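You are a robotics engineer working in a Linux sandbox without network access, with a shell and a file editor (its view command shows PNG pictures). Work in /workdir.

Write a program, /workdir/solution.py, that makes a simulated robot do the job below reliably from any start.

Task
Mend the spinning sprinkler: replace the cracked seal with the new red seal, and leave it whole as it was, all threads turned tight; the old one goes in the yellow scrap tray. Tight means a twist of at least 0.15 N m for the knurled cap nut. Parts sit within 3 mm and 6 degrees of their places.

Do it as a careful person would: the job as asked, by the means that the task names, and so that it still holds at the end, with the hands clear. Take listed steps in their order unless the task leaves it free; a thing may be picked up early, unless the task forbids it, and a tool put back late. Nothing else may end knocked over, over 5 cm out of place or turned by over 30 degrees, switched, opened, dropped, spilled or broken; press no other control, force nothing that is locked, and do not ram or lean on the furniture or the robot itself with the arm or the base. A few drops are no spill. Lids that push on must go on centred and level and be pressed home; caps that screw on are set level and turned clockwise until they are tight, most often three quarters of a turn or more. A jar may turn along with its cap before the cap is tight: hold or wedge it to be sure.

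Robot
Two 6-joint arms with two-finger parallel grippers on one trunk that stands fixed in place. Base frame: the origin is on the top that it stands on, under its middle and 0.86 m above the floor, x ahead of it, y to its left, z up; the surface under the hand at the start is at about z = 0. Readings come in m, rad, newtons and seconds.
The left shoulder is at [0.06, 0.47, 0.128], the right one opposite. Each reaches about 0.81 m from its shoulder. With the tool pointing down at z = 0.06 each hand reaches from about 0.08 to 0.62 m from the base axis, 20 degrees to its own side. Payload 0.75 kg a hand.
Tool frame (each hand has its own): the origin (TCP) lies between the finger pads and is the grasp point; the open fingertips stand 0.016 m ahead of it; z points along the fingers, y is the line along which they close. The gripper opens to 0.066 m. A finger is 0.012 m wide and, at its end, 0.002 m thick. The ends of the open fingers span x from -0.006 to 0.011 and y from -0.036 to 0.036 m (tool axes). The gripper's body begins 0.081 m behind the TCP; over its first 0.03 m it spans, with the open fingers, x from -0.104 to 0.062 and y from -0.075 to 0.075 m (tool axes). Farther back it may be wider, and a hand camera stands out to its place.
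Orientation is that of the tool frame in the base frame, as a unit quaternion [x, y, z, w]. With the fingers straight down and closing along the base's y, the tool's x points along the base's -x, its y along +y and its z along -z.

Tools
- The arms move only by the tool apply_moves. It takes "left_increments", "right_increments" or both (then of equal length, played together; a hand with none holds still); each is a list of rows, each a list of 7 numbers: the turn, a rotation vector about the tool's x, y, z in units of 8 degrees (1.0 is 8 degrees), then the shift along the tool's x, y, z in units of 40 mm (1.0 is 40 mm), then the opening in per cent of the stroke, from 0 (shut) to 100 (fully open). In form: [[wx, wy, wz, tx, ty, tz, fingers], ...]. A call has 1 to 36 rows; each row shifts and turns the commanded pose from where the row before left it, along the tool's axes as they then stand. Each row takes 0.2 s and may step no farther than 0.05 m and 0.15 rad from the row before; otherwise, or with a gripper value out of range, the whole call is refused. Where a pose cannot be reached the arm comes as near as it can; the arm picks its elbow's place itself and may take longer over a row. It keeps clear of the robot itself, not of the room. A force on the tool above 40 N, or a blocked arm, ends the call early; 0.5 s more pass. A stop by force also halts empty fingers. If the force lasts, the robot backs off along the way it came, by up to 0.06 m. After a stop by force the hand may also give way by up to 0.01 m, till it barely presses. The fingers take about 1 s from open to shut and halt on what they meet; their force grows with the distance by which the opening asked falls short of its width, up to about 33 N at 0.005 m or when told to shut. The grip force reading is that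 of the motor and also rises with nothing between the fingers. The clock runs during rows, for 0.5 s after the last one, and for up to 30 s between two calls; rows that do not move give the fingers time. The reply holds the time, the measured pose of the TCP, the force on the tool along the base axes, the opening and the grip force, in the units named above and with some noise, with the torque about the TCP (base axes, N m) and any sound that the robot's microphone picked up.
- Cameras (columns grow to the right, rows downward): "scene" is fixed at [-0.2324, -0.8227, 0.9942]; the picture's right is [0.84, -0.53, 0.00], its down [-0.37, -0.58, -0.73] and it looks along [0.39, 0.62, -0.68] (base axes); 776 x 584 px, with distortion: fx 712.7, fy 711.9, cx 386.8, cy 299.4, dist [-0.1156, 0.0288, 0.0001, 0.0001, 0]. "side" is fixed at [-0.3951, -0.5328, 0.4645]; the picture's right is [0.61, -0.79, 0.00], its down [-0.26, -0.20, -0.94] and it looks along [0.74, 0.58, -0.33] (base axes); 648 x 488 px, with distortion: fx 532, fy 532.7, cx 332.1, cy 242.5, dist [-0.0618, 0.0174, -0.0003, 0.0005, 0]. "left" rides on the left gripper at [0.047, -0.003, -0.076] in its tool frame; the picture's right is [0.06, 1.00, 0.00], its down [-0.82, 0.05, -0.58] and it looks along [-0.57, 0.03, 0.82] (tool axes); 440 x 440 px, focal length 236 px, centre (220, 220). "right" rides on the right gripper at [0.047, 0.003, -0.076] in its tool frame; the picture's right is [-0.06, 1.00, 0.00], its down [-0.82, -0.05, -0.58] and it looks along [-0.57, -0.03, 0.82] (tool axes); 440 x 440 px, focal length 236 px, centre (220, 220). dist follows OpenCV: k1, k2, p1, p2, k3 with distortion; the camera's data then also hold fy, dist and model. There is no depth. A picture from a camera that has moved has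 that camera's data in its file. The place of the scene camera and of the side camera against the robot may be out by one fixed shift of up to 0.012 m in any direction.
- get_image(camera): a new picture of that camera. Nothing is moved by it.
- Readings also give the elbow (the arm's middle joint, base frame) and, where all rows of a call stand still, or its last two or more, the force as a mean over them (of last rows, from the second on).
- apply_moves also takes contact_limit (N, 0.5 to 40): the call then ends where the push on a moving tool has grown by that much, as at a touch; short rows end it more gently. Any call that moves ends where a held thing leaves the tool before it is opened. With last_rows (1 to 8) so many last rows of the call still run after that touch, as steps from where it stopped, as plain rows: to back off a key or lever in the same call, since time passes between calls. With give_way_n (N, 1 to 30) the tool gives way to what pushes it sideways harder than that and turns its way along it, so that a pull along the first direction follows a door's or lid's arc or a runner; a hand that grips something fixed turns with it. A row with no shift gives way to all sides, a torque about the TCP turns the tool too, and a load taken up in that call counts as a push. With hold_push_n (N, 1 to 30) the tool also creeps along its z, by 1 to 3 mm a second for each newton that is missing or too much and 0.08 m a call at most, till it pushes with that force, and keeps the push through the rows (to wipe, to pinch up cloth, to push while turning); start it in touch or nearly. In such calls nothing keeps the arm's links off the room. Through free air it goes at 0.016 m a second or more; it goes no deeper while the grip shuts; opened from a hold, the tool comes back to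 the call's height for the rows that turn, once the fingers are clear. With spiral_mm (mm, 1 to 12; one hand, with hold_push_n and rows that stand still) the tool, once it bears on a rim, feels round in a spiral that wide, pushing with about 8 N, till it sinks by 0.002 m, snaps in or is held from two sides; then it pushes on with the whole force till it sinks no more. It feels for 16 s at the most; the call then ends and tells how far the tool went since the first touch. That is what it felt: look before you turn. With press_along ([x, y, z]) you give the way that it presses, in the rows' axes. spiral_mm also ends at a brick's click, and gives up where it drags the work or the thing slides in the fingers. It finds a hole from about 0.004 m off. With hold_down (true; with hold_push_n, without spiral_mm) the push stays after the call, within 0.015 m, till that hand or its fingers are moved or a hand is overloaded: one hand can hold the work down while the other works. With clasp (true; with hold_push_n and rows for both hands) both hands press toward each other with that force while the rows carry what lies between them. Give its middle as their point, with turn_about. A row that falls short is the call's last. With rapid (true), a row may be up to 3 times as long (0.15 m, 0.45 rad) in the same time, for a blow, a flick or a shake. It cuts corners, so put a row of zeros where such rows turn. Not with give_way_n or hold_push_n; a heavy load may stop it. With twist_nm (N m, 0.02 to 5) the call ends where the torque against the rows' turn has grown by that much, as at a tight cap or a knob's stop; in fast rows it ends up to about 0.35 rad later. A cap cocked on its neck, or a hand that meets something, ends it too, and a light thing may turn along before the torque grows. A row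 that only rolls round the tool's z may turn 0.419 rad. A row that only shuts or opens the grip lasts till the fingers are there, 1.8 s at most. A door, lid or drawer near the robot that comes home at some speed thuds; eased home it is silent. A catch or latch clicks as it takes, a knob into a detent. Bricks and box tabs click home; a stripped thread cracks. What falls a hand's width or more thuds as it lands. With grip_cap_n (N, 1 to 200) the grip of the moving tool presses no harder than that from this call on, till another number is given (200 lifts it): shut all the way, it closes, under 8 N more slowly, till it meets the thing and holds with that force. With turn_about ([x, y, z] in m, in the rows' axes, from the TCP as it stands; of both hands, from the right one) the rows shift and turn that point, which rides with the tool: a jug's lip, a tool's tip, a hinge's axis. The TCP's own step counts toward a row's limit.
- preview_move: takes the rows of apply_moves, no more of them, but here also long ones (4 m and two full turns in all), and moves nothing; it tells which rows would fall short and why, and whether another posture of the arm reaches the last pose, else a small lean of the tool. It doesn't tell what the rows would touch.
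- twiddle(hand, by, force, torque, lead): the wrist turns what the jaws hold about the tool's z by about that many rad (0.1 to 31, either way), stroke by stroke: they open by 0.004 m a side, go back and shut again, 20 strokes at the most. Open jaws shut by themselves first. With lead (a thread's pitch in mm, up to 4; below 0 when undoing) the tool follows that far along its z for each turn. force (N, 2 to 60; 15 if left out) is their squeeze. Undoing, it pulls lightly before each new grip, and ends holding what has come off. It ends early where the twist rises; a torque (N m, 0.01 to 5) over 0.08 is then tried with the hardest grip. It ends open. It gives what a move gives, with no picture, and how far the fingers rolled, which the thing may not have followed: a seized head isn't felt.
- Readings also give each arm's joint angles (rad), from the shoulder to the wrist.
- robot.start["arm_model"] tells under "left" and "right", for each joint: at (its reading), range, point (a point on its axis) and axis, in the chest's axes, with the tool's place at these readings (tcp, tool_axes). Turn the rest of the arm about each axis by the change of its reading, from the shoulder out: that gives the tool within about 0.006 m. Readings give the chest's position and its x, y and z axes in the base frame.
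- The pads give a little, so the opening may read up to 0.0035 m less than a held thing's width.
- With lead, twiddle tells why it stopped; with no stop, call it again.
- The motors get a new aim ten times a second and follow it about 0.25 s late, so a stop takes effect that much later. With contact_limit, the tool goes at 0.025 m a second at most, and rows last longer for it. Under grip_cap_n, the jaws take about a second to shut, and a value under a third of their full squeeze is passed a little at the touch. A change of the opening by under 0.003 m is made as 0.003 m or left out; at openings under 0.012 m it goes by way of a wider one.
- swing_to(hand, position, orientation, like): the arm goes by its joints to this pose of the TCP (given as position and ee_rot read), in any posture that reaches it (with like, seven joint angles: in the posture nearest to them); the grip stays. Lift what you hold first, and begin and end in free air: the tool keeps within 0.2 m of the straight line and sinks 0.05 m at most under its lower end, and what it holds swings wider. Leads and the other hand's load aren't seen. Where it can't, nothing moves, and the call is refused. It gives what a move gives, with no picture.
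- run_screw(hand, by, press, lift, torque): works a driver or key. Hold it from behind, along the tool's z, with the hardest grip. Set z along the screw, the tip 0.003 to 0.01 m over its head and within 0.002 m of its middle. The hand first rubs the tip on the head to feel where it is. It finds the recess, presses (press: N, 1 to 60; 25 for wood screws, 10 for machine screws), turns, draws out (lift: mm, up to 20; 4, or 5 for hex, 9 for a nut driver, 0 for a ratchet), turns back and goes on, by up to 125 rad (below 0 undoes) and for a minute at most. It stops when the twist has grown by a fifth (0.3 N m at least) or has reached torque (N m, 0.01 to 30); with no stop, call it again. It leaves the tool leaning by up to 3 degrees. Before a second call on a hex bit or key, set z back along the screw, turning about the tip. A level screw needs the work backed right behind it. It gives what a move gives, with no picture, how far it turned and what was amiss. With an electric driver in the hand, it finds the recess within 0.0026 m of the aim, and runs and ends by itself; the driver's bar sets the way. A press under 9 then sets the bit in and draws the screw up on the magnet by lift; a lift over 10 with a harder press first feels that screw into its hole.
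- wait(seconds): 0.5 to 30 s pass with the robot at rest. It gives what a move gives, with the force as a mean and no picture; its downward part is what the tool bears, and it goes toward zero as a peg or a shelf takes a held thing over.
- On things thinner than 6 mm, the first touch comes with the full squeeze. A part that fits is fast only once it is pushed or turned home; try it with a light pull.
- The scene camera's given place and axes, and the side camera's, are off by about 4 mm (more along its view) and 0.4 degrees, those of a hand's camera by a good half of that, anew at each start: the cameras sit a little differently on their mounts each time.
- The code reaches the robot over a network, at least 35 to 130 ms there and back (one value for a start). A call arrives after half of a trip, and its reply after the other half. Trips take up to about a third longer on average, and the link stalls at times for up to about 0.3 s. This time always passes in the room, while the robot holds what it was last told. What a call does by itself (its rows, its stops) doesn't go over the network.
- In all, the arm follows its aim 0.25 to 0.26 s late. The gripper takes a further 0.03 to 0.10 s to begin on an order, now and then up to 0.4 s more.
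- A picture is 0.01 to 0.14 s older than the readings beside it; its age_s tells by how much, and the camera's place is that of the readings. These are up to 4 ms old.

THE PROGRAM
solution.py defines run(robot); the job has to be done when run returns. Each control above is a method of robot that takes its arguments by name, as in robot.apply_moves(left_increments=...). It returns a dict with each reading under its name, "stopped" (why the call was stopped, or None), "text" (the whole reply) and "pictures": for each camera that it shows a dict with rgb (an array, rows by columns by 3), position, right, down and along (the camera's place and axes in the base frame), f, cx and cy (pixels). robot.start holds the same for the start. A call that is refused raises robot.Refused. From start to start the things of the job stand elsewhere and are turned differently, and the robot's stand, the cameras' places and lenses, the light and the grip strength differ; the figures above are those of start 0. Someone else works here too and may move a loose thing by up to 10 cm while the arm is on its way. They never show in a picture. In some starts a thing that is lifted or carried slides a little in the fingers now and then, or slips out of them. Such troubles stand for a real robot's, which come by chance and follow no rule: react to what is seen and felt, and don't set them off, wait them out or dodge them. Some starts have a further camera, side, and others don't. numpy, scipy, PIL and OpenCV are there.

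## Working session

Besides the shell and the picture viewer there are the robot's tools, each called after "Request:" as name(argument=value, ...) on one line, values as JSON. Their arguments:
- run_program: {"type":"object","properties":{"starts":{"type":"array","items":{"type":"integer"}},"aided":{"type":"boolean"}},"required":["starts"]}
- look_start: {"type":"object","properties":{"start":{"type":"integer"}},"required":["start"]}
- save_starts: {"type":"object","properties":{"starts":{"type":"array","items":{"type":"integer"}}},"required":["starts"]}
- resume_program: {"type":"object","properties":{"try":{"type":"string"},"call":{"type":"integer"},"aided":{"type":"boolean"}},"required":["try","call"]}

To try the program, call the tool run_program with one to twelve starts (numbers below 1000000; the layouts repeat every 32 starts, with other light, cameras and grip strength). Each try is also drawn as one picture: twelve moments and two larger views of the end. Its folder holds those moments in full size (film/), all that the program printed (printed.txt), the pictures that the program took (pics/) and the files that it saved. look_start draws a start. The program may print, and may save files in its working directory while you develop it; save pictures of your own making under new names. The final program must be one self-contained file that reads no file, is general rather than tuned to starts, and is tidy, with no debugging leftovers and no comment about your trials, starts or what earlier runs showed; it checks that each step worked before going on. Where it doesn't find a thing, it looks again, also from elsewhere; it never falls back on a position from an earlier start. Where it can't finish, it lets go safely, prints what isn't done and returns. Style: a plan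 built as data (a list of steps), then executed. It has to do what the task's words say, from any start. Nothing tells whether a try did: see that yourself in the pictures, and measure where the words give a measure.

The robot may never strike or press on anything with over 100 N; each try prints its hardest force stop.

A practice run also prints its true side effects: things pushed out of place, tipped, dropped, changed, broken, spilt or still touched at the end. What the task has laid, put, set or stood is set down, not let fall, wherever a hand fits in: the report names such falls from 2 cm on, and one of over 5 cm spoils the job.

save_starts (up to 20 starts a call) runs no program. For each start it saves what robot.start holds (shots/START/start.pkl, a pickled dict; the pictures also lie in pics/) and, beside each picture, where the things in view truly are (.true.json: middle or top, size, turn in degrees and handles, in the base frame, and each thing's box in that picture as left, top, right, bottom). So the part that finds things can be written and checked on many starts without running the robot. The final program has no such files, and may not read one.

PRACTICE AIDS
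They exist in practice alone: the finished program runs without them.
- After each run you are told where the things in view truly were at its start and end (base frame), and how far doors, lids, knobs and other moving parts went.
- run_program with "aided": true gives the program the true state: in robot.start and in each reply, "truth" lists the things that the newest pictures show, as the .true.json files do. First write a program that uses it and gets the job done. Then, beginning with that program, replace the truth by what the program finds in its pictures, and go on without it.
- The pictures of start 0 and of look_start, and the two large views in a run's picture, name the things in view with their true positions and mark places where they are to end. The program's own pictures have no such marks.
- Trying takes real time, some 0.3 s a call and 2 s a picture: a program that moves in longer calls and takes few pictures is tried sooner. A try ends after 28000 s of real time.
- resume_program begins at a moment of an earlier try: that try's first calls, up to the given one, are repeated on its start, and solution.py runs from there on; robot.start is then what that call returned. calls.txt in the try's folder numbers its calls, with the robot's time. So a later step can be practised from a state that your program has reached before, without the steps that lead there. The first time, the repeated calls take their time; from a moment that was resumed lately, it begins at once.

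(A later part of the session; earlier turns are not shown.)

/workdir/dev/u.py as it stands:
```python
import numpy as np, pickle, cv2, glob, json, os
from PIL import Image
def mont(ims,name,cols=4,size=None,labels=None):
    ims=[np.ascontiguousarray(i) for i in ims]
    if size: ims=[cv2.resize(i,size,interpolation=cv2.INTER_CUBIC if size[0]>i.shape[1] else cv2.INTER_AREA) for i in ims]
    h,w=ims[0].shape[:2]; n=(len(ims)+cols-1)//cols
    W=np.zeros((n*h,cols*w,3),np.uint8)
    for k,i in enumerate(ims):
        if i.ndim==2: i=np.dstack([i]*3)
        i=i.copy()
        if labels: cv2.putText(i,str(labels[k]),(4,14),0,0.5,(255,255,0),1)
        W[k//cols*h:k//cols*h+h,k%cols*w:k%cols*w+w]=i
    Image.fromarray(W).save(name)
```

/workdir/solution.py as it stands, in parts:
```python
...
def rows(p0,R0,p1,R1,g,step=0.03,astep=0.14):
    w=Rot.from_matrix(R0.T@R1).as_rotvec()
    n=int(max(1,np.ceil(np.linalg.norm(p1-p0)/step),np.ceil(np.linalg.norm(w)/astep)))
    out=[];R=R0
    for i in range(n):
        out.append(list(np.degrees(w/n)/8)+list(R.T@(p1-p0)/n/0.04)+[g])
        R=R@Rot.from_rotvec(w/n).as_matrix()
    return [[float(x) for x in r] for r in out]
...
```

View /workdir/v.png

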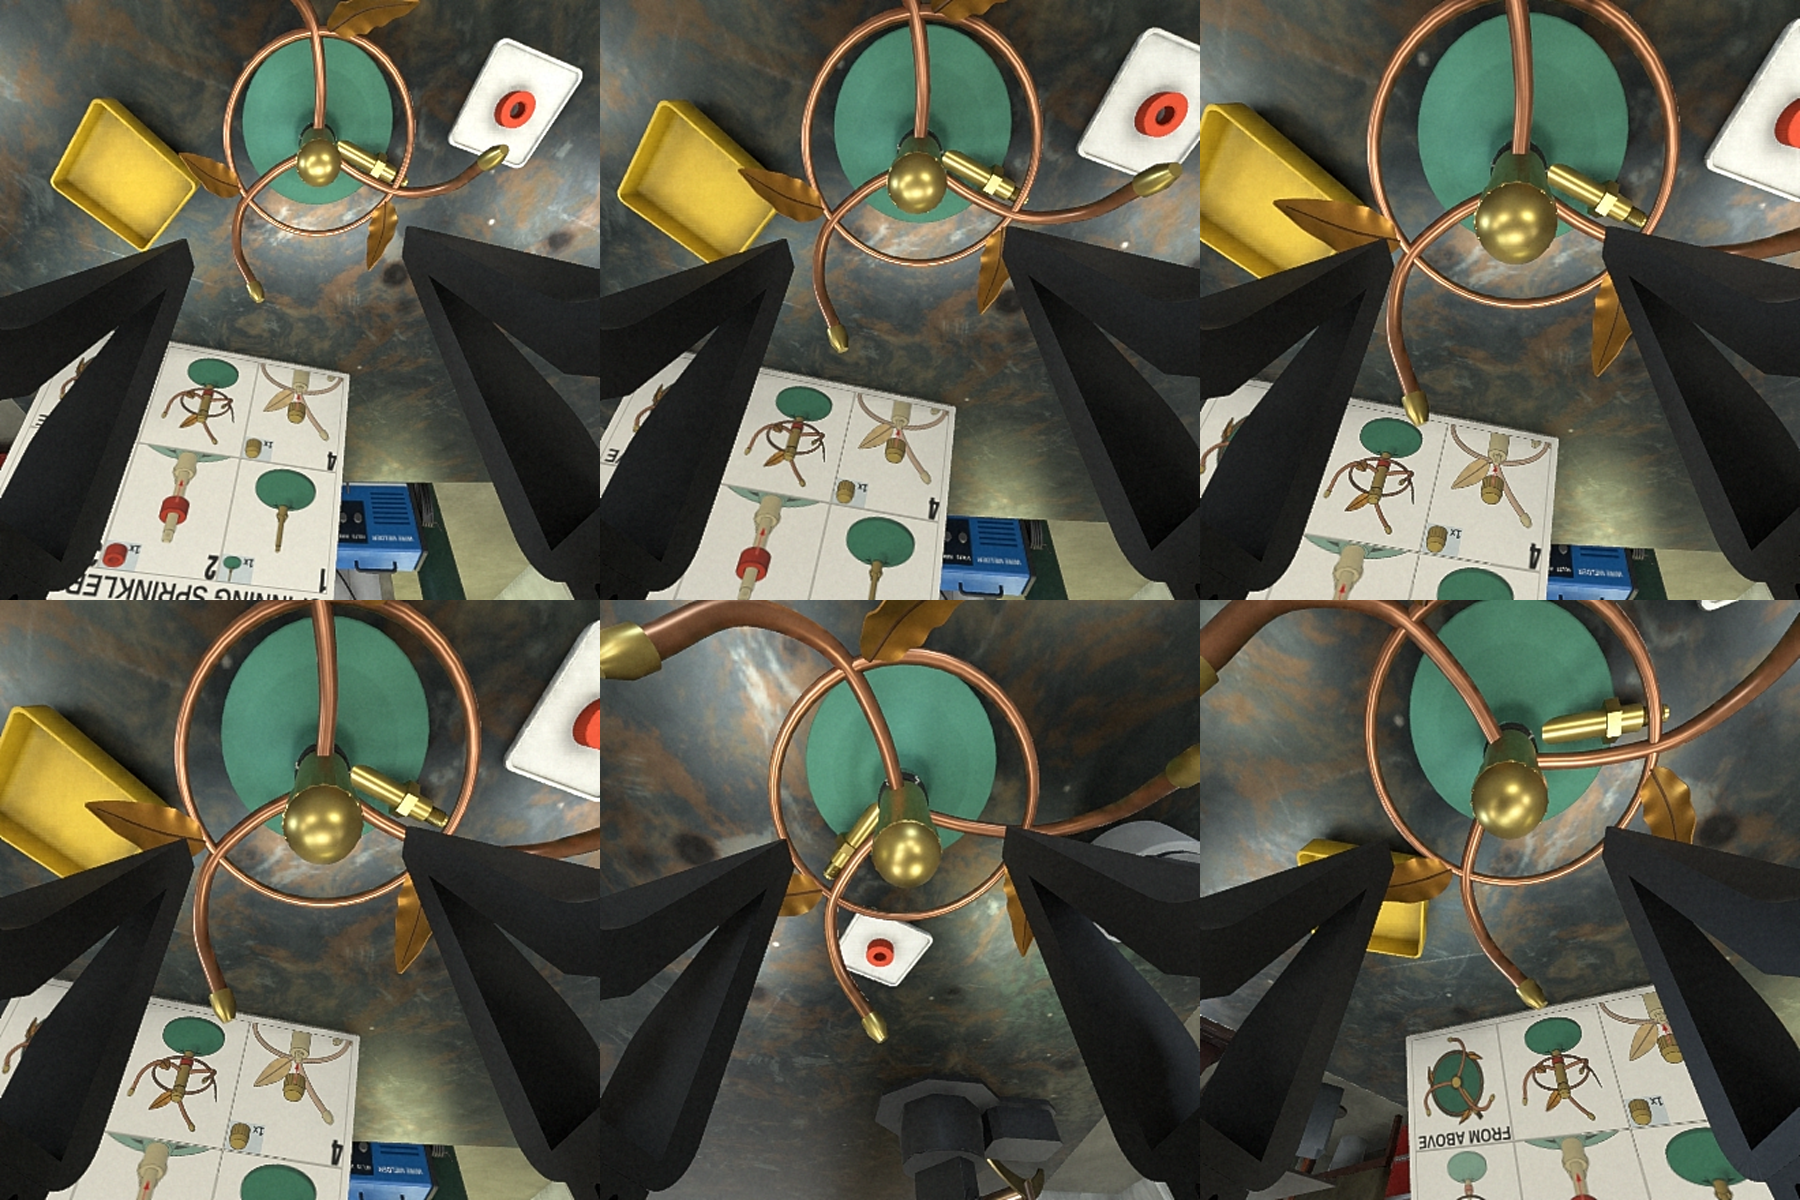

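```bash
cd /workdir && cat > dev/ba.py <<'E'
import numpy as np, cv2
from scipy.spatial.transform import Rotation as Rot
from scipy.optimize import least_squares
def camR(p): 
    M=np.column_stack([p['right'],p['down'],p['along']]); u,s,v=np.linalg.svd(M); return u@v
def proj(P,c,R,f=236.4,c0=219.5):
    q=(np.atleast_2d(P)-c)@R
    return q[:,:2]/q[:,2:]*f+c0
def ray(uv,R,f=236.4,c0=219.5):
    uv=np.atleast_2d(uv); return np.column_stack([(uv-c0)/f,np.ones(len(uv))])@R.T
def onz(uv,c,R,z=0,**k):
    d=ray(uv,R,**k); return c+d*((z-c[2])/d[:,2])[:,None]
def ortho(img,c,R,x0,y0,n,res):
    g=np.mgrid[0:n,0:n]; P=np.stack([x0+g[1].ravel()*res,y0+g[0].ravel()*res,np.zeros(n*n)],1)
    q=(P-c)@R; uv=(q[:,:2]/np.maximum(q[:,2:],1e-3)*236.4+219.5).astype(np.float32).reshape(n,n,2)
    return cv2.remap(img,uv[...,0],uv[...,1],cv2.INTER_LINEAR)
def table_ba(pics,c0=219.5,verbose=True):
    sift=cv2.SIFT_create(contrastThreshold=0.01)
    C=[np.array(p['position']) for p in pics]; Rs=[camR(p) for p in pics]
    K=[]
    for p,c,R in zip(pics,C,Rs):
        g=cv2.cvtColor(p['rgb'],cv2.COLOR_RGB2GRAY)
        res=0.001;n=800;x0=c[0]-.4;y0=c[1]-.4
        o=ortho(g,c,R,x0,y0,n,res); m=cv2.erode(ortho(np.full_like(g,255),c,R,x0,y0,n,res),np.ones((15,15),np.uint8))
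        k,d=sift.detectAndCompute(cv2.GaussianBlur(o,(0,0),0.7),m)
        P=np.array([[x0+(q.pt[0]-.25)*res,y0+(q.pt[1]-.25)*res,0] for q in k])
        K.append((P,proj(P,c,R),d))
    M=[]
    bf=cv2.BFMatcher()
    for i in range(len(pics)):
        for j in range(i):
            ms=[a for a,b in bf.knnMatch(K[i][2],K[j][2],k=2) if a.distance<.75*b.distance]
            a=np.array([m.queryIdx for m in ms],int);b=np.array([m.trainIdx for m in ms],int)
            ok=(np.linalg.norm(K[i][0][a]-K[j][0][b],axis=1)<.08)&(np.linalg.norm(K[i][1][a]-K[j][1][b],axis=1)>.0)
            a,b=a[ok],b[ok]
            if len(a)<15: continue
            H,inl=cv2.findHomography(K[i][1][a],K[j][1][b],cv2.RANSAC,1.0)
            if H is None or inl.sum()<15: continue
            inl=inl.ravel()>0
            M.append((i,j,K[i][1][a[inl]],K[j][1][b[inl]]))
    return C,Rs,M
def solve(C,Rs,M,c0=219.5,f=236.4,keep=None):
    n=len(C)
    if keep:
        M=[(i,j,a[k],b[k]) for i,j,a,b in M for k in [keep(i,a)&keep(j,b)] if k.sum()>5]
    def un(x):
        x=x.reshape(n,6); return [C[i]+x[i,:3] for i in range(n)],[Rot.from_rotvec(x[i,3:]).as_matrix()@Rs[i] for i in range(n)]
    def res(x):
        c,R=un(x);o=[]
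        for i,j,a,b in M: o.append((proj(onz(a,c[i],R[i],c0=c0,f=f),c[j],R[j],c0=c0,f=f)-b).ravel())
        o.append((x.reshape(n,6)*[10,10,10,1,1,1]).ravel())
        return np.concatenate(o)
    s=least_squares(res,np.zeros(6*n),loss='soft_l1',f_scale=.4,x_scale=[.01,.01,.01,.05,.05,.05]*n,max_nfev=40)
    print('cost',s.cost,np.median(abs(s.fun)),len(s.fun))
    return un(s.x)
E
python3 - <<'E'
import sys;sys.path.insert(0,'dev')
from u import *
from ba import *
L=pickle.load(open('runs/003_start0/log.pkl','rb'))
pics=[l['im']['pictures']['right'] for l in L]
C,Rs,M=table_ba(pics)
fm=np.median([p['rgb'].max(2) for p in pics],0); sd=np.max([p['rgb'].max(2) for p in pics],0)
fing=cv2.dilate(cv2.morphologyEx((sd<75).astype(np.uint8),cv2.MORPH_OPEN,np.ones((5,5))),np.ones((15,15)))>0
def keep(i,a):
    P=onz(a,C[i],Rs[i]); ij=a.round().astype(int).clip(0,439)
    Q=onz(a,C[i],Rs[i],.11)
    return (P[:,0]<.46)&(P[:,0]>-.05)&~fing[ij[:,1],ij[:,0]]&(np.linalg.norm(Q[:,:2]-[.222,-.05],axis=1)>.075)&(np.linalg.norm(P[:,:2]-[.262,-.247],axis=1)>.09)
c,R=solve(C,Rs,M,keep=keep)
pickle.dump((c,R),open('dev/ba0.pkl','wb'))
for i in range(len(c)):
    r=L[i]['r'];p=np.array(r['right_position']);E=R[i]@Rs[i].T
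    print(i,np.round((c[i]-C[i])*1000,1),np.round(np.degrees(Rot.from_matrix(E).as_rotvec()),2),'tcp',np.round((c[i]+E@(p-C[i])-p)*1000,1),r['right_joint angles'])
E
```

```text
cost 261.31503007144306 0.1873813388049399 6256
0 [ 1.3  0.7 -0.2] [-2.41  1.02  0.09] tcp [-0.1 -2.4 -0.8] [1.208, 0.37, 0.0, 0.873, -0.002, 1.894, 1.203]
1 [ 1.1  1.  -0.3] [-2.43  1.29  0.04] tcp [-0.6 -2.2 -1.1] [1.126, 0.452, 0.0, 0.742, -0.002, 1.943, 1.121]
2 [ 0.8  0.4 -0.1] [-2.39  1.04  0.15] tcp [-0.6 -2.6 -0.6] [1.203, 0.365, 0.0, 1.072, -0.002, 1.733, 1.199]
3 [ 0.5  0.3 -0.4] [-2.36  1.02  0.14] tcp [-0.8 -2.7 -0.9] [1.203, 0.354, 0.0, 1.187, -0.002, 1.628, 1.199]
4 [ 0.5  0.1 -0.4] [-2.34  0.98  0.18] tcp [-0.8 -2.9 -1. ] [1.203, 0.349, 0.0, 1.26, -0.002, 1.557, 1.199]
5 [0.4 0.5 0. ] [-2.39  1.05  0.15] tcp [-1.  -2.5 -0.6] [1.187, 0.347, 0.0, 1.255, -0.002, 1.557, 1.183]
6 [ 0.1 -0.6 -0.3] [-2.22  0.97  0.19] tcp [-1.1 -3.4 -0.9] [1.199, 0.346, 0.0, 1.269, -0.002, 1.555, 1.196]
7 [0.6 0.4 0. ] [-2.37  0.96  0.14] tcp [-0.7 -2.7 -0.5] [1.22, 0.335, 0.0, 1.279, -0.002, 1.553, 1.216]
8 [-0.1  0.4 -0.2] [-2.35  0.92  0.13] tcp [-1.3 -2.6 -0.7] [1.204, 0.333, 0.0, 1.274, -0.002, 1.553, 1.201]
9 [ 0.7  0.  -0.3] [-2.34  0.97  0.16] tcp [-0.5 -2.9 -1. ] [1.208, 0.344, 0.0, 1.227, -0.002, 1.567, 1.204]
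10 [ 0.5 -0.4 -0.1] [-2.27  0.99  0.18] tcp [-0.8 -3.3 -0.7] [1.206, 0.344, 0.0, 1.264, -0.003, 1.559, 1.204]
11 [ 0.1  0.  -0.4] [-2.3   1.02  0.23] tcp [-1.2 -2.8 -1. ] [1.196, 0.311, 0.0, 1.316, -0.003, 1.541, 1.192]
12 [ 0.3 -0.3 -0.3] [-2.31  0.97  0.16] tcp [-1.  -3.2 -0.9] [1.203, 0.311, 0.0, 1.281, -0.003, 1.55, 1.199]
13 [-1.1  0.  -0.2] [-2.35  0.76  0.13] tcp [-2.2 -3.  -1.7] [1.203, 0.312, 0.0, 1.276, -0.003, 1.552, 0.609]
14 [-3.2 -0.6  2.9] [-2.66  0.58  0.15] tcp [-4.1 -4.1  0.8] [1.203, 0.312, 0.0, 1.274, -0.005, 1.552, 0.007]
15 [-0.1 -1.7 -0.8] [-2.27  0.86  0.28] tcp [-1.5 -4.7 -2.5] [1.203, 0.312, 0.0, 1.274, -0.005, 1.552, -0.595]
16 [-3.5 -0.4  2.4] [-2.67  0.55  0.11] tcp [-4.3 -3.9  0.3] [1.204, 0.312, 0.0, 1.274, -0.005, 1.552, 0.002]
17 [ 1.2  0.  -1.3] [-2.28  0.98  0.11] tcp [-0.  -2.9 -0.7] [1.204, 0.314, 0.0, 1.272, -0.007, 1.552, 1.799]
```

```bash
cd /workdir && cat > dev/kin.py <<'E'
import numpy as np
from scipy.spatial.transform import Rotation as Rot
def rotv(v): return Rot.from_rotvec(v).as_matrix()
def logr(R): return Rot.from_matrix(R).as_rotvec()
def down(yaw): return Rot.from_euler('z',yaw).as_matrix()@np.diag([-1.,1,-1])
USE=[0,1,3,4,5,6]
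class Chain:
    def __init__(s,m,chest):
        s.at=np.array(m['at'])[USE];s.pt=np.array(m['point'])[USE]+chest;s.ax=np.array(m['axis'])[USE]
        s.ax/=np.linalg.norm(s.ax,axis=1)[:,None]
        s.rng=np.array(m['range'])[USE];s.tcp=np.array(m['tcp'])+chest
        u,_,v=np.linalg.svd(np.array(m['tool_axes']).T);s.R=u@v
    def fk(s,q):
        R=np.eye(3);t=np.zeros(3);A=[];P=[]
        for a,p,d in zip(s.ax,s.pt,q-s.at):
            A.append(R@a);P.append(R@p+t);Q=rotv(a*d);t=t+R@(p-Q@p);R=R@Q
        p=R@s.tcp+t;A=np.array(A)
        return p,R@s.R,np.vstack([np.cross(A,p-np.array(P)).T,A.T])
    def ik(s,p,R,q):
        q=np.array(q,float)
        for i in range(50):
            a,B,J=s.fk(q);e=np.r_[p-a,logr(R@B.T)]
            if np.abs(e).max()<1e-6: break
            d=np.linalg.solve(J.T@J+1e-5*np.eye(6),J.T@e);q+=d*min(1,.4/np.abs(d).max())
        return q
E
python3 - <<'E'
import sys;sys.path.insert(0,'dev')
from u import *
from kin import *
from ba import *
np.set_printoptions(suppress=True,linewidth=160)
L=pickle.load(open('runs/003_start0/log.pkl','rb'))
S=pickle.load(open('shots/0/start.pkl','rb'))
ch=Chain(S['arm_model']['right'],np.array([0,0,.128]))
c=np.array([0.222,-0.05,0])
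T=[((0,0,.28),0),((0.04,0,.28),0),((0,0,.24),0),((0,0,.21),0),((0,0,.19),0),((0.01,0,.19),0),((0,0,.19),0),((-0.01,0,.19),0),((0,0,.19),0),((0,0.01,.19),0),((0,0,.19),0),((0,-0.01,.19),0),((0,0,.19),0),((0,0,.19),0.6),((0,0,.19),1.2),((0,0,.19),1.8),((0,0,.19),1.2),((0,0,.19),-0.6)]
q0=np.array(S['right_joint angles'])[USE]
for l,(d,y) in zip(L,T):
    r=l['r'];q=np.array(r['right_joint angles'])[USE];p,R,J=ch.fk(q)
    qc=ch.ik(c+d,down(y),q)
    tau=J.T@np.r_[r['right_mean force'],r['right_moment']]
    pic=l['im']['pictures']['right'];Rm=Rot.from_quat(r['right_ee_rot']).as_matrix()
    print(np.round((p-r['right_position'])*1e3,1),'dq',np.round((q-q0)*1e3),'cmd-q',np.round((qc-q)*1e3),'tau',np.round(tau,1));q0=q
print(Rm.T@camR(pic),Rm.T@(pic['position']-r['right_position']))
E
```

```text
[-0.3 -0.  -0.1] dq [ 348.  368. -506.    0.  126.  344.] cmd-q [-5.  6.  2.  3. -2. -1.] tau [-0.1  1.6  3.9 -0.   2.6 -0. ]
[-0.2 -0.1 -0.1] dq [ -82.   82. -131.    0.   49.  -82.] cmd-q [-4.  9. -6.  3.  2.  1.] tau [-0.1  2.   4.3 -0.1  3.2  0. ]
[ 0.2 -0.1 -0.1] dq [  77.  -87.  330.    0. -210.   78.] cmd-q [ -0. -33.   8.   3.  -3.   3.] tau [-0.  -0.5 -4.1  0.  -3.1 -0. ]
[0.2 0.2 0.2] dq [   0.  -11.  115.    0. -105.    0.] cmd-q [ -0. -35.  13.   3.  -5.   3.] tau [ 0.1 -0.3 -4.   0.1 -3.  -0. ]
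[0.  0.1 0.4] dq [  0.  -5.  73.   0. -71.   0.] cmd-q [ -0. -31.   9.   3.  -2.   3.] tau [-0.2 -0.5 -3.9 -0.  -2.7 -0. ]
[-0.1 -0.4  0.4] dq [-16.  -2.  -5.   0.   0. -16.] cmd-q [ -5. -16.  -7.   3.   5.  -2.] tau [0.2 1.8 2.2 0.2 0.6 0. ]
[-0.4  0.3 -0.6] dq [12. -1. 14.  0. -2. 13.] cmd-q [  4. -28.  -0.   3.   0.   6.] tau [-0.1 -0.3 -4.  -0.  -2.8 -0. ]
[0.5 0.1 0.5] dq [ 21. -11.  10.   0.  -2.  20.] cmd-q [  3. -30.   9.   3.  -4.   7.] tau [ 0.  -0.4 -4.1  0.1 -2.9 -0. ]
[0.1 0.  0.5] dq [-16.  -2.  -5.   0.   0. -15.] cmd-q [ -1. -15.  -5.   3.   2.   1.] tau [0.  2.  2.1 0.1 0.4 0. ]
[-0.4 -0.2 -0.3] dq [  4.  11. -47.   0.  14.   3.] cmd-q [  2.   9. -12.   3.   7.   6.] tau [-0.3  1.2  4.  -0.1  2.4 -0. ]
[ 0.3 -0.7 -0. ] dq [-2.  0. 37. -1. -8.  0.] cmd-q [ -3. -26.   5.   4.  -4.  -2.] tau [ 0.3 -0.5 -3.5  0.2 -2.3  0. ]
[ 0.1 -0.2  0. ] dq [-10. -33.  52.   0. -18. -12.] cmd-q [ -2. -28.   4.   4.  -2.   2.] tau [ 0.2 -0.4 -4.1  0.1 -2.8  0. ]
[-0.4  0.  -0. ] dq [  7.   0. -35.   0.   9.   7.] cmd-q [ -0.   7. -12.   4.   5.   3.] tau [-0.2  1.5  3.3 -0.   1.6 -0. ]
[-0.5  0.1 -0.2] dq [   0.    1.   -5.    0.    2. -590.] cmd-q [-0.  6. -7.  4.  4. -7.] tau [-0.1  0.8  2.6  0.   1.8  0.1]
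[-0.1  0.2  0.3] dq [   0.    0.   -2.   -2.    0. -602.] cmd-q [-0.  6. -5.  5.  4. -5.] tau [ 0.   0.2  1.3  0.1  0.9 -0. ]
[-0.3 -0.   0.3] dq [   0.    0.    0.    0.    0. -602.] cmd-q [-0.  6. -5.  5.  4. -3.] tau [-0.2  0.2  1.3  0.   1.   0. ]
[-0.  -0.3  0.3] dq [  1.   0.   0.   0.   0. 597.] cmd-q [-1.  6. -5.  5.  4. -0.] tau [-0.2 -0.4  0.1 -0.2  0.5 -0. ]
[ 0.5 -0.1  0.1] dq [   0.    2.   -2.   -2.    0. 1797.] cmd-q [-1.  3. -3.  8.  3.  3.] tau [-0.   0.6  1.8  0.1  1.1 -0. ]
[[-0.05896708 -0.8166752  -0.57407709]
 [ 0.9982589  -0.04741472 -0.03508585]
 [ 0.00143404 -0.57514647  0.81804919]] [ 0.04734476  0.00299746 -0.0755912 ]
```

```bash
cd /workdir && python3 - <<'E'
import sys;sys.path.insert(0,'dev')
from u import *
from kin import *
from ba import *
from scipy.ndimage import map_coordinates
np.set_printoptions(suppress=True,linewidth=160)
L=pickle.load(open('runs/003_start0/log.pkl','rb'))
c,R=pickle.load(open('dev/ba0.pkl','rb'))
def circ(x,y,z,r,n=200):
    t=np.linspace(0,2*np.pi,n,endpoint=False);return np.stack([x+r*np.cos(t),y+r*np.sin(t),z+0*t],1)
# foot edges
EP=[]
for i,l in enumerate(L):
    im=l['im']['pictures']['right']['rgb'].astype(np.float32)
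    g=cv2.GaussianBlur(im[...,1]-im[...,0],(0,0),.7)
    m=(g>24).astype(np.uint8); m=cv2.morphologyEx(m,cv2.MORPH_OPEN,np.ones((3,3)))
    P=onz(np.argwhere(m)[:,::-1],c[i],R[i],.008);k=np.linalg.norm(P[:,:2]-[.222,-.05],axis=1)<.085
    hull=cv2.convexHull(np.argwhere(m)[k][:,::-1].astype(np.int32).copy())[:,0]
    EP.append(hull[hull[:,1]>1])
def res(x): return np.concatenate([np.linalg.norm(onz(e,c[i],R[i],x[2])[:,:2]-x[:2],axis=1)-x[3] for i,e in enumerate(EP)])*1e3
s=least_squares(res,[.222,-.05,.008,.07],loss='cauchy',f_scale=.5);print(s.x,np.median(abs(s.fun)))
x,y=s.x[:2]
out=[]
for i in (0,4,15):
    im=cv2.resize(L[i]['im']['pictures']['right']['rgb'],None,fx=3,fy=3,interpolation=cv2.INTER_CUBIC)
    for z,r in ((.008,.07),(.11,.06),(.136,.013),(.15,.013),(.084,.013),(.162,.0005)):
        for u,v in proj(circ(x,y,z,r,60 if r>.03 else 24),c[i],R[i]): cv2.circle(im,(int(u*3+1.5),int(v*3+1.5)),1,(255,0,255),-1)
    out.append(im[:750,330:1080])
mont(out,'v.png',3)
E
```

```text
[ 0.21471267 -0.04648642  0.01021388  0.07143271] 0.23185636322342607
```

View /workdir/v.png

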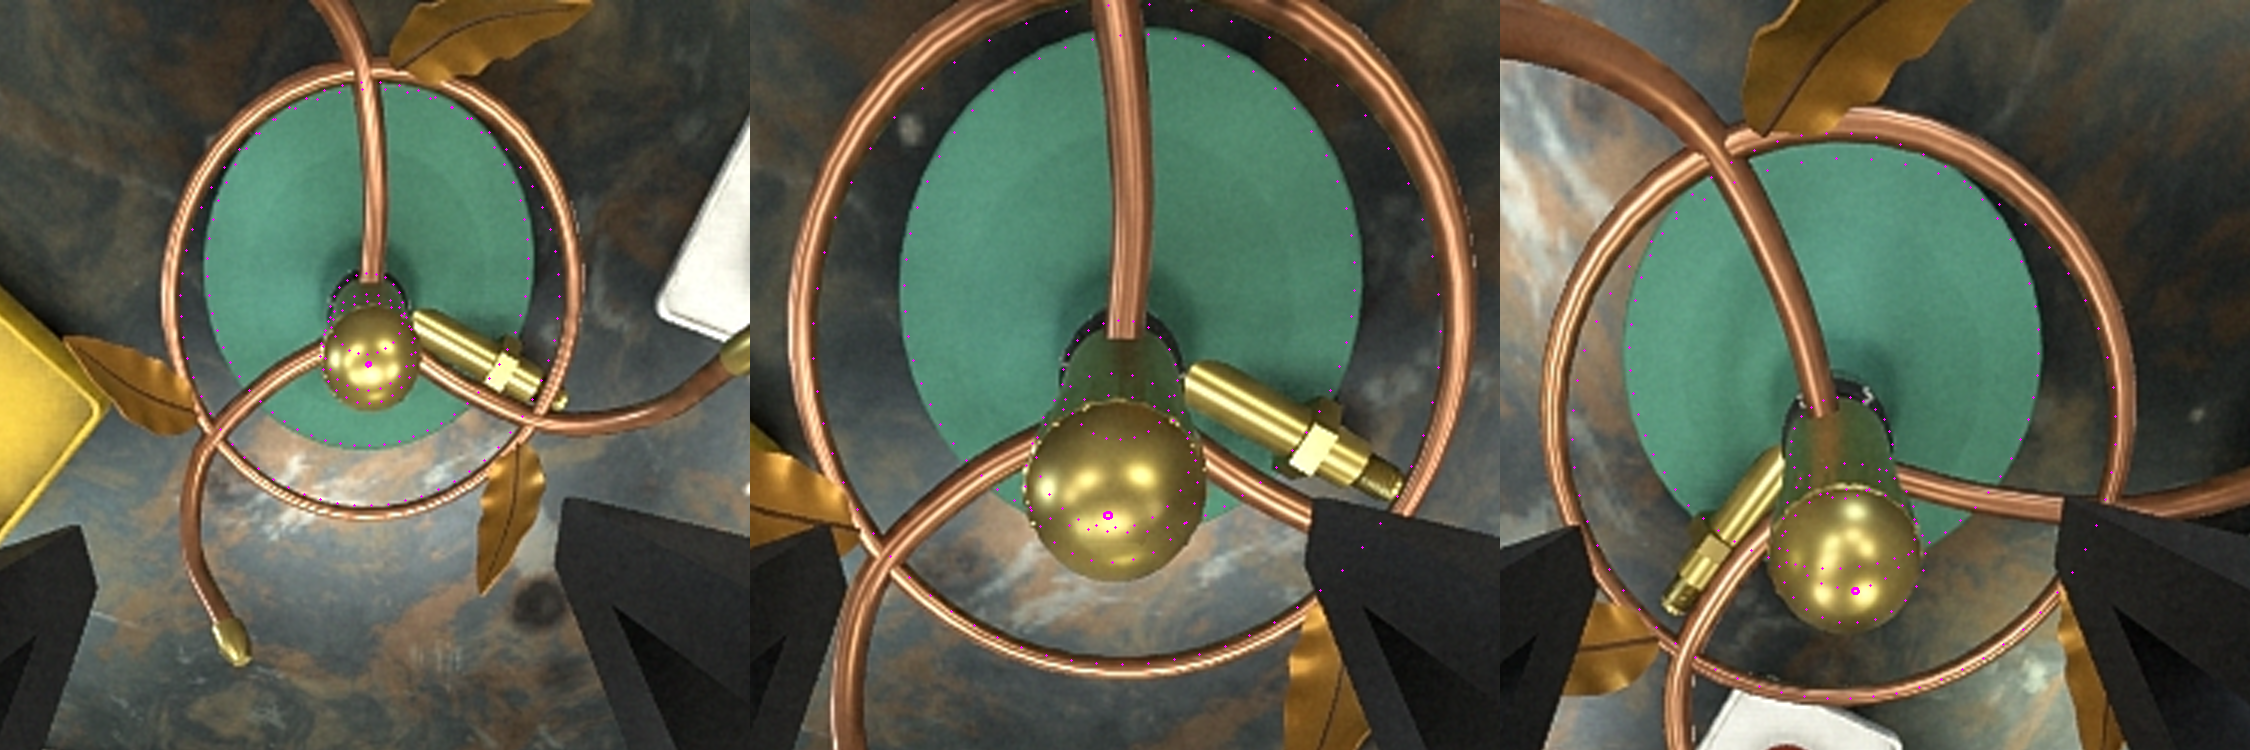

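```bash
cd /workdir && cat > dev/lib0.py <<'E'
import numpy as np, pickle, time, cv2
from scipy.spatial.transform import Rotation as Rot
np.set_printoptions(suppress=True,linewidth=200)
def rotv(v): return Rot.from_rotvec(v).as_matrix()
def logr(R): return Rot.from_matrix(R).as_rotvec()
def down(yaw): return rotv([0,0,yaw])@np.diag([-1.,1,-1])
USE=[0,1,3,4,5,6]
LOG=[]
class Rec:
    def __init__(s,robot): s.robot=robot; s.start=robot.start; s.Refused=robot.Refused; s.last=robot.start; s.n=0
    def __getattr__(s,name):
        def f(**k):
            r=getattr(s.robot,name)(**k); s.n+=1
            LOG.append((name,k,{a:(v if a!='pictures' else {c:dict(q) for c,q in v.items()}) for a,v in r.items()}))
            if 'left_position' in r: s.last=r
            return r
        return f
    def save(s): pickle.dump(LOG,open('log.pkl','wb'))
class Chain:
    def __init__(s,m,chest):
        s.at=np.array(m['at'])[USE];s.pt=np.array(m['point'])[USE]+chest;s.ax=np.array(m['axis'])[USE]
        s.ax/=np.linalg.norm(s.ax,axis=1)[:,None]
        s.rng=np.array(m['range'])[USE];s.tcp=np.array(m['tcp'])+chest
        u,_,v=np.linalg.svd(np.array(m['tool_axes']).T);s.R=u@v
    def fk(s,q):
        R=np.eye(3);t=np.zeros(3);A=[];P=[]
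        for a,p,Q in zip(s.ax,s.pt,rotv(s.ax*(q-s.at)[:,None])):
            A.append(R@a);P.append(R@p+t);t=t+R@(p-Q@p);R=R@Q
        p=R@s.tcp+t;A=np.array(A)
        return p,R@s.R,np.vstack([np.cross(A,p-np.array(P)).T,A.T])
    def ik(s,p,R,q):
        q=np.array(q,float)
        for i in range(50):
            a,B,J=s.fk(q);e=np.r_[p-a,logr(R@B.T)]
            if np.abs(e).max()<1e-6: break
            d=np.linalg.solve(J.T@J+1e-5*np.eye(6),J.T@e);q+=d*min(1,.4/np.abs(d).max())
        return q
HALF=np.array([3,17,7,2,3,3])*1e-3
SAG=np.array([0,-20,-10,0,0,0])*1e-3
class Arm:
    def __init__(s,rb,h,model):
        s.rb=rb;s.h=h;s.ch=Chain(model[h],np.array([0,0,.128]));s.slack=np.zeros(6);s.g=100
    def pose(s):
        r=s.rb.last; return np.array(r[s.h+'_position']),Rot.from_quat(r[s.h+'_ee_rot']).as_matrix()
    def q(s):
        p,R=s.pose(); return s.ch.ik(p,R,np.array(s.rb.last[s.h+'_joint angles'])[USE])
    def move(s,p1,R1,step=.03,astep=.13,rest=1,**kw):
        p0,R0=s.pose();q0=s.q();w=logr(R1@R0.T)
        n=int(max(1,np.ceil(np.linalg.norm(p1-p0)/step),np.ceil(np.linalg.norm(w)/astep)))
        Q=[q0]
        for i in range(1,n+1): Q.append(s.ch.ik(p0+(p1-p0)*i/n,rotv(w*i/n)@R0,Q[-1]))
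        sl=s.slack.copy();C=[q0+sl];ref=q0.copy()
        for i in range(n):
            d=Q[i+1]-ref;mv=abs(d)>.0007
            new=np.where(mv,np.sign(d)*HALF,sl);ref=np.where(mv,Q[i+1],ref)
            if i==0 and abs(new-sl).max()>.008: C+=[q0+(sl+new)/2,q0+new]
            sl=new;C.append(Q[i+1]+sl)
        P=[s.ch.fk(c+SAG)[:2] for c in C];rows=[]
        for (a,A),(b,B) in zip(P,P[1:]): rows.append([float(x) for x in np.r_[np.degrees(logr(A.T@B))/8,A.T@(b-a)/.04,s.g]])
        rows+=[[0,0,0,0,0,0,s.g]]*rest
        for i in range(0,len(rows),36):
            r=s.rb.apply_moves(**{s.h+'_increments':rows[i:i+36]},**kw)
            if r['stopped']: break
        s.raw=C[-1]-s.q()
        s.slack=np.clip(s.raw,-HALF,HALF)
        return r
    def go(s,p,R,tol=.0006,n=6,**k):
        for i in range(n):
            r=s.move(p,R,**k);a,A=s.pose()
            e=np.linalg.norm(a-p);ea=np.linalg.norm(logr(A@R.T))
            print('   go',i,np.round((a-p)*1e3,1),np.round(np.degrees(logr(A@R.T)),2),np.round(s.raw*1e3),r['stopped'] or '')
            if e<tol and ea<.008: break
        return r
    def grip(s,g,**k):
        s.g=float(g); return s.rb.apply_moves(**{s.h+'_increments':[[0,0,0,0,0,0,s.g]]*2},**k)
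def tr(r,*names):
    return [(t['name'][-6:],t['centre'],t['yaw'],t['tilt'],t['foot_top_z']) for t in r.get('truth',[]) if 'centre' in t and any(n in t['name'] for n in names)]
def brief(r,h):
    std=('time_s','left_','right_','chest')
    return [r['time_s'],r[h+'_position'],r[h+'_wrist_force'],r[h+'_moment'],r[h+'_width'],r[h+'_grip_force'],r[h+'_joint angles'][-1],r['stopped'],[l for l in r['text'].split('\n') if not l.startswith(std) and 'allow a turn' not in l]]
E
cat > dev/e.py <<'E'
def run(robot):
    rb=Rec(robot)
    try:
        A=Arm(rb,'right',rb.start['arm_model']);B=Arm(rb,'left',rb.start['arm_model'])
        B.move(np.array([.3,.3,.28]),down(0))
        E=rotv(np.radians([-2.35,1,0]))
        R=E.T@down(1.2)
        c=np.array([.2167,-.0427,0])
        A.go(c+[0,0,.24],R,tol=.002)
        A.go(c+[0,0,.19],R)
        rb.get_image(camera='right')
        A.grip(65)
        A.go(c+[0,0,.154],R,step=.008)
        r=rb.get_image(camera='right');print(tr(r,'nut','rotor','foot'))
        r=A.grip(0);print(brief(r,'right'))
        r=rb.get_image(camera='right');print(tr(r,'nut','rotor','foot'))
        print('call',rb.n)
        for i in range(6):
            t=time.time()
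            r=rb.twiddle(hand='right',by=-3.2,force=30,lead=-2,torque=1.0);print(brief(r,'right'),time.time()-t,tr(r,'nut','rotor','foot'))
            r=rb.get_image(camera='right');print(tr(r,'nut','rotor','foot'))
    finally: rb.save()
E
cat dev/lib0.py dev/e.py > solution.py
```

```text
(no output)
```

Request:
run_program(starts=[0], aided=true)

```text
start 0: the program ran to its end; ended at 256 s after 32 calls; force stops 0; side effects: none; picture: runs/004_start0/film.png
truly, at the start (base frame, m): sprinkler foot middle [0.227, -0.047, 0.073], turned -63.0 degrees; red seal middle [0.211, 0.13, 0.011], turned -109.0 degrees; sprinkler rotor middle [0.214, -0.052, 0.125], turned -63.0 degrees; knurled cap nut middle [0.222, -0.05, 0.149], turned -63.0 degrees; cracked seal middle [0.222, -0.05, 0.077], turned -63.0 degrees; yellow scrap tray top [0.262, -0.247, 0.004], turned -47.0 degrees; yellow scrap tray middle [0.262, -0.247, 0.014], turned -47.0 degrees; spares dish middle [0.211, 0.13, 0.004], turned -109.0 degrees; sprinkler leaflet middle [0.606, -0.229, 0.133], turned -105.0 degrees
truly, at the end (base frame, m): sprinkler foot middle [0.227, -0.047, 0.073], turned -63.0 degrees; red seal middle [0.211, 0.13, 0.011], turned -109.0 degrees; sprinkler rotor middle [0.214, -0.052, 0.125], turned -63.0 degrees; knurled cap nut middle [0.222, -0.049, 0.153], turned -169.0 degrees; cracked seal middle [0.222, -0.049, 0.077], turned -63.0 degrees; yellow scrap tray top [0.262, -0.247, 0.004], turned -47.0 degrees; spares dish middle [0.211, 0.13, 0.004], turned -109.0 degrees; yellow scrap tray middle [0.262, -0.247, 0.014], turned -47.0 degrees; sprinkler leaflet middle [0.606, -0.229, 0.133], turned -105.0 degrees
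rotor', [0.214, -0.052, 0.125], -63.0, 0, [0.084, 0.167]), ('ap nut', [0.222, -0.05, 0.15], -102.0, 0, [0.137, 0.163])]
[('r foot', [0.227, -0.047, 0.073], -63.0, 0, [0.0, 0.146]), (' rotor', [0.214, -0.052, 0.125], -63.0, 0, [0.084, 0.167]), ('ap nut', [0.222, -0.05, 0.15], -102.0, 0, [0.137, 0.163])]
[129.3, [0.2164, -0.0429, 0.158], [1.3, 5.7, 2.7], [-0.3, 0.05, -0.05], 0.042, 0.0, 0.084, None, ['fingers rolled: -3.194', 'strokes: 3']] 48.18888807296753 [('r foot', [0.227, -0.047, 0.073], -63.0, 0, [0.0, 0.146]), (' rotor', [0.214, -0.052, 0.125], -63.0, 0, [0.084, 0.167]), ('ap nut', [0.222, -0.049, 0.151], 79.0, 0, [0.138, 0.164])]
[('r foot', [0.227, -0.047, 0.073], -63.0, 0, [0.0, 0.146]), (' rotor', [0.214, -0.052, 0.125], -63.0, 0, [0.084, 0.167]), ('ap nut', [0.222, -0.049, 0.151], 79.0, 0, [0.138, 0.164])]
[152.4, [0.2161, -0.0438, 0.1586], [-3.3, -8.0, -4.0], [0.34, -0.01, 0.01], 0.042, 0.0, 0.07, None, ['fingers rolled: -3.194', 'strokes: 3']] 30.00809335708618 [('r foot', [0.227, -0.047, 0.073], -63.0, 0, [0.0, 0.146]), (' rotor', [0.214, -0.052, 0.125], -63.0, 0, [0.084, 0.167]), ('ap nut', [0.222, -0.05, 0.151], -99.0, 0, [0.138, 0.164])]
[('r foot', [0.227, -0.047, 0.073], -63.0, 0, [0.0, 0.146]), (' rotor', [0.214, -0.052, 0.125], -63.0, 0, [0.084, 0.167]), ('ap nut', [0.222, -0.05, 0.151], -99.0, 0, [0.138, 0.164])]
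[191.6, [0.2159, -0.0426, 0.1575], [1.5, -1.2, 0.3], [0.38, 0.22, -0.09], 0.0267, 33.3, -2.882, 'the arm has no room for the strokes', ['fingers rolled: -2.967', 'strokes: 5', 'stopped: the arm has no room for the strokes']] 52.46529197692871 [('r foot', [0.227, -0.047, 0.073], -63.0, 0, [0.0, 0.146]), (' rotor', [0.214, -0.052, 0.125], -63.0, 0, [0.084, 0.167]), ('ap nut', [0.222, -0.05, 0.152], 64.0, 0, [0.139, 0.165])]
[('r foot', [0.227, -0.047, 0.073], -63.0, 0, [0.0, 0.146]), (' rotor', [0.214, -0.052, 0.125], -63.0, 0, [0.084, 0.167]), ('ap nut', [0.222, -0.05, 0.152], 64.0, 0, [0.139, 0.165])]
[256.2, [0.2178, -0.0405, 0.1639], [-0.9, -0.3, -0.3], [0.12, -0.15, -0.02], 0.0661, 0.0, -2.751, None, ['fingers rolled: -2.199', 'strokes: 3']] 72.39590954780579 [('r foot', [0.227, -0.047, 0.073], -63.0, 0, [0.0, 0.146]), (' rotor', [0.214, -0.052, 0.125], -63.0, 0, [0.084, 0.167]), ('ap nut', [0.222, -0.049, 0.153], -169.0, 0, [0.14, 0.166])]
[('r foot', [0.227, -0.047, 0.073], -63.0, 0, [0.0, 0.146]), (' rotor', [0.214, -0.052, 0.125], -63.0, 0, [0.084, 0.167]), ('ap nut', [0.222, -0.049, 0.153], -169.0, 0, [0.14, 0.166])]
```

```bash
cd /workdir && cat $(ls -d runs/* | tail -1)/printed.txt
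```

```text
   go 0 [-1.6 -1.6 -5.5] [-0.63  0.51 -0.03] [  3.  18. -26.  -3.   8.  -4.] 
   go 1 [ 0.   1.2 -0.8] [ 0.17 -0.06  0.37] [ 2. 15. -8. -2.  8.  3.] 
   go 0 [ 0.2 -1.  -0.7] [-0.15  0.01  0.05] [ -2. -16.   3.  -1.  -3.   5.] 
   go 1 [1.2 0.8 2.2] [ 0.4  -0.17 -0.04] [ 5. 18. -2. -1. -1.  4.] 
   go 2 [-0.2  1.   0.4] [ 0.02 -0.02 -0.04] [ 2. 14. 13. -1.  1.  1.] 
   go 3 [ 0.1 -0.8 -1.5] [-0.43  0.23 -0.1 ] [ -2. -21.   8.  -2.  -9.  -3.] 
   go 4 [-0.1 -0.8 -1.4] [-0.53  0.16  0.15] [  3. -21.   9.  -2. -10.  -0.] 
   go 5 [-0.9  1.5 -0.8] [0.2  0.1  0.22] [  1. -19.   7.  -5.   1.   5.] 
   go 0 [1.5 2.5 3.3] [ 0.49 -0.11 -0.2 ] [-1. 15. 21. -3. -6.  1.] 
   go 1 [ 0.6 -0.6 -3.4] [-0.24 -0.06  0.05] [  4. -20.   0.   0.   3.  -2.] 
   go 2 [ 0.3  0.2 -1.3] [0.11 0.04 0.22] [  4. -18. -11.   0.   9.   8.] 
   go 3 [0.  0.1 1.2] [-0.05  0.08 -0.36] [  3. -18.  -2.  -3.  -3.  -3.] 
   go 4 [-1.1 -0.4  0.3] [-0.04 -0.34 -0.05] [ -2. -13.   2.   4.  -1.  -9.] 
   go 5 [-1.1  0.1  1.5] [-0.05  0.07 -0.04] [-5. 18. -3.  1. -3. -6.] 
[('r foot', [0.227, -0.047, 0.073], -63.0, 0, [0.0, 0.146]), (' rotor', [0.214, -0.052, 0.125], -63.0, 0, [0.084, 0.167]), ('ap nut', [0.222, -0.05, 0.149], -63.0, 0, [0.136, 0.162])]
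[25.7, [0.2163, -0.0429, 0.1556], [-1.7, -1.8, 3.4], [-0.19, -0.19, 0.01], 0.027, 32.8, 0.019, None, []]
[('r foot', [0.227, -0.047, 0.073], -63.0, 0, [0.0, 0.146]), (' rotor', [0.214, -0.052, 0.125], -63.0, 0, [0.084, 0.167]), ('ap nut', [0.222, -0.05, 0.149], -63.0, 0, [0.136, 0.162])]
call 20
[47.7, [0.2176, -0.0418, 0.1569], [0.3, 1.6, 0.6], [0.12, -0.1, 0.0], 0.042, 0.1, -1.754, None, ['fingers rolled: -3.194', 'strokes: 3']] 32.452648639678955 [('r foot', [0.227, -0.047, 0.073], -63.0, 0, [0.0, 0.146]), (' rotor', [0.214, -0.052, 0.125], -63.0, 0, [0.084, 0.167]), ('ap nut', [0.222, -0.05, 0.149], 104.0, 0, [0.136, 0.162])]
[('r foot', [0.227, -0.047, 0.073], -63.0, 0, [0.0, 0.146]), (' rotor', [0.214, -0.052, 0.125], -63.0, 0, [0.084, 0.167]), ('ap nut', [0.222, -0.05, 0.149], 104.0, 0, [0.136, 0.162])]
[92.2, [0.2165, -0.042, 0.1569], [-1.3, -6.9, 0.3], [0.43, -0.02, -0.08], 0.027, 32.7, -3.046, 'the arm has no room for the strokes', ['fingers rolled: -2.635', 'strokes: 5', 'stopped: the arm has no room for the strokes']] 56.66702628135681 [('r foot', [0.227, -0.047, 0.073], -63.0, 0, [0.0, 0.146]), (' rotor', [0.214, -0.052, 0.125], -63.0, 0, [0.084, 0.167]), ('ap nut', [0.222, -0.05, 0.15], -102.0, 0, [0.137, 0.163])]
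[('r foot', [0.227, -0.047, 0.073], -63.0, 0, [0.0, 0.146]), (' rotor', [0.214, -0.052, 0.125], -63.0, 0, [0.084, 0.167]), ('ap nut', [0.222, -0.05, 0.15], -102.0, 0, [0.137, 0.163])]
[129.3, [0.2164, -0.0429, 0.158], [1.3, 5.7, 2.7], [-0.3, 0.05, -0.05], 0.042, 0.0, 0.084, None, ['fingers rolled: -3.194', 'strokes: 3']] 48.18888807296753 [('r foot', [0.227, -0.047, 0.073], -63.0, 0, [0.0, 0.146]), (' rotor', [0.214, -0.052, 0.125], -63.0, 0, [0.084, 0.167]), ('ap nut', [0.222, -0.049, 0.151], 79.0, 0, [0.138, 0.164])]
[('r foot', [0.227, -0.047, 0.073], -63.0, 0, [0.0, 0.146]), (' rotor', [0.214, -0.052, 0.125], -63.0, 0, [0.084, 0.167]), ('ap nut', [0.222, -0.049, 0.151], 79.0, 0, [0.138, 0.164])]
[152.4, [0.2161, -0.0438, 0.1586], [-3.3, -8.0, -4.0], [0.34, -0.01, 0.01], 0.042, 0.0, 0.07, None, ['fingers rolled: -3.194', 'strokes: 3']] 30.00809335708618 [('r foot', [0.227, -0.047, 0.073], -63.0, 0, [0.0, 0.146]), (' rotor', [0.214, -0.052, 0.125], -63.0, 0, [0.084, 0.167]), ('ap nut', [0.222, -0.05, 0.151], -99.0, 0, [0.138, 0.164])]
[('r foot', [0.227, -0.047, 0.073], -63.0, 0, [0.0, 0.146]), (' rotor', [0.214, -0.052, 0.125], -63.0, 0, [0.084, 0.167]), ('ap nut', [0.222, -0.05, 0.151], -99.0, 0, [0.138, 0.164])]
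[191.6, [0.2159, -0.0426, 0.1575], [1.5, -1.2, 0.3], [0.38, 0.22, -0.09], 0.0267, 33.3, -2.882, 'the arm has no room for the strokes', ['fingers rolled: -2.967', 'strokes: 5', 'stopped: the arm has no room for the strokes']] 52.46529197692871 [('r foot', [0.227, -0.047, 0.073], -63.0, 0, [0.0, 0.146]), (' rotor', [0.214, -0.052, 0.125], -63.0, 0, [0.084, 0.167]), ('ap nut', [0.222, -0.05, 0.152], 64.0, 0, [0.139, 0.165])]
[('r foot', [0.227, -0.047, 0.073], -63.0, 0, [0.0, 0.146]), (' rotor', [0.214, -0.052, 0.125], -63.0, 0, [0.084, 0.167]), ('ap nut', [0.222, -0.05, 0.152], 64.0, 0, [0.139, 0.165])]
[256.2, [0.2178, -0.0405, 0.1639], [-0.9, -0.3, -0.3], [0.12, -0.15, -0.02], 0.0661, 0.0, -2.751, None, ['fingers rolled: -2.199', 'strokes: 3']] 72.39590954780579 [('r foot', [0.227, -0.047, 0.073], -63.0, 0, [0.0, 0.146]), (' rotor', [0.214, -0.052, 0.125], -63.0, 0, [0.084, 0.167]), ('ap nut', [0.222, -0.049, 0.153], -169.0, 0, [0.14, 0.166])]
[('r foot', [0.227, -0.047, 0.073], -63.0, 0, [0.0, 0.146]), (' rotor', [0.214, -0.052, 0.125], -63.0, 0, [0.084, 0.167]), ('ap nut', [0.222, -0.049, 0.153], -169.0, 0, [0.14, 0.166])]
```

```bash
cd /workdir && python3 - <<'E'
s=open('dev/lib0.py').read()
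s=s.replace("LOG=[]\n","LOG=[]\nimport builtins\ndef print(*a):\n    with open('dbg.txt','a') as f: builtins.print(*a,file=f)\n")
s=s.replace("""        p,R=s.pose(); return s.ch.ik(p,R,np.array(s.rb.last[s.h+'_joint angles'])[USE])
""","""        r=s.rb.last;q=np.array(r[s.h+'_joint angles'])[USE];p,R,J=s.ch.fk(q);J=J[:3]
        return q+J.T@np.linalg.solve(J@J.T+.05*np.eye(3),r[s.h+'_position']-p)
    def jrows(s,C):
        P=[s.ch.fk(c+SAG)[:2] for c in C]
        return [[float(x) for x in np.r_[np.degrees(logr(A.T@B))/8,A.T@(b-a)/.04,s.g]] for (a,A),(b,B) in zip(P,P[1:])]
""")
open('dev/lib0.py','w').write(s)
E
cat > dev/e.py <<'E'
def run(robot):
    rb=Rec(robot);out=[]
    try:
        A=Arm(rb,'right',rb.start['arm_model']);B=Arm(rb,'left',rb.start['arm_model'])
        B.move(np.array([.3,.2,.1]),down(-1))
        A.move(np.array([.22,-.04,.25]),down(1))
        qc=[A.q(),B.q()]
        st=np.array([1.5,4,3,1.5,1.5,1.5])*1e-3
        for sg in [1]*18+[0]*3+[-1]*22+[0]*3+[1]*16+[-3]*7+[3]*7+[0]*2+[-.5]*30:
            rows={}
            for k,a in enumerate((A,B)):
                d=st*sg*np.array([1,1,-1,1,1,1])
                rows[a.h+'_increments']=a.jrows([qc[k],qc[k]+d]) if sg else [[0,0,0,0,0,0,100]]*8
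                qc[k]=qc[k]+d
            r=rb.apply_moves(**rows)
            out.append([np.r_[qc[k],a.q(),r[a.h+'_wrist_force'],r[a.h+'_moment']] for k,a in enumerate((A,B))])
    finally: np.save('id.npy',np.array(out))
E
cat dev/lib0.py dev/e.py > solution.py
```

```text
(no output)
```

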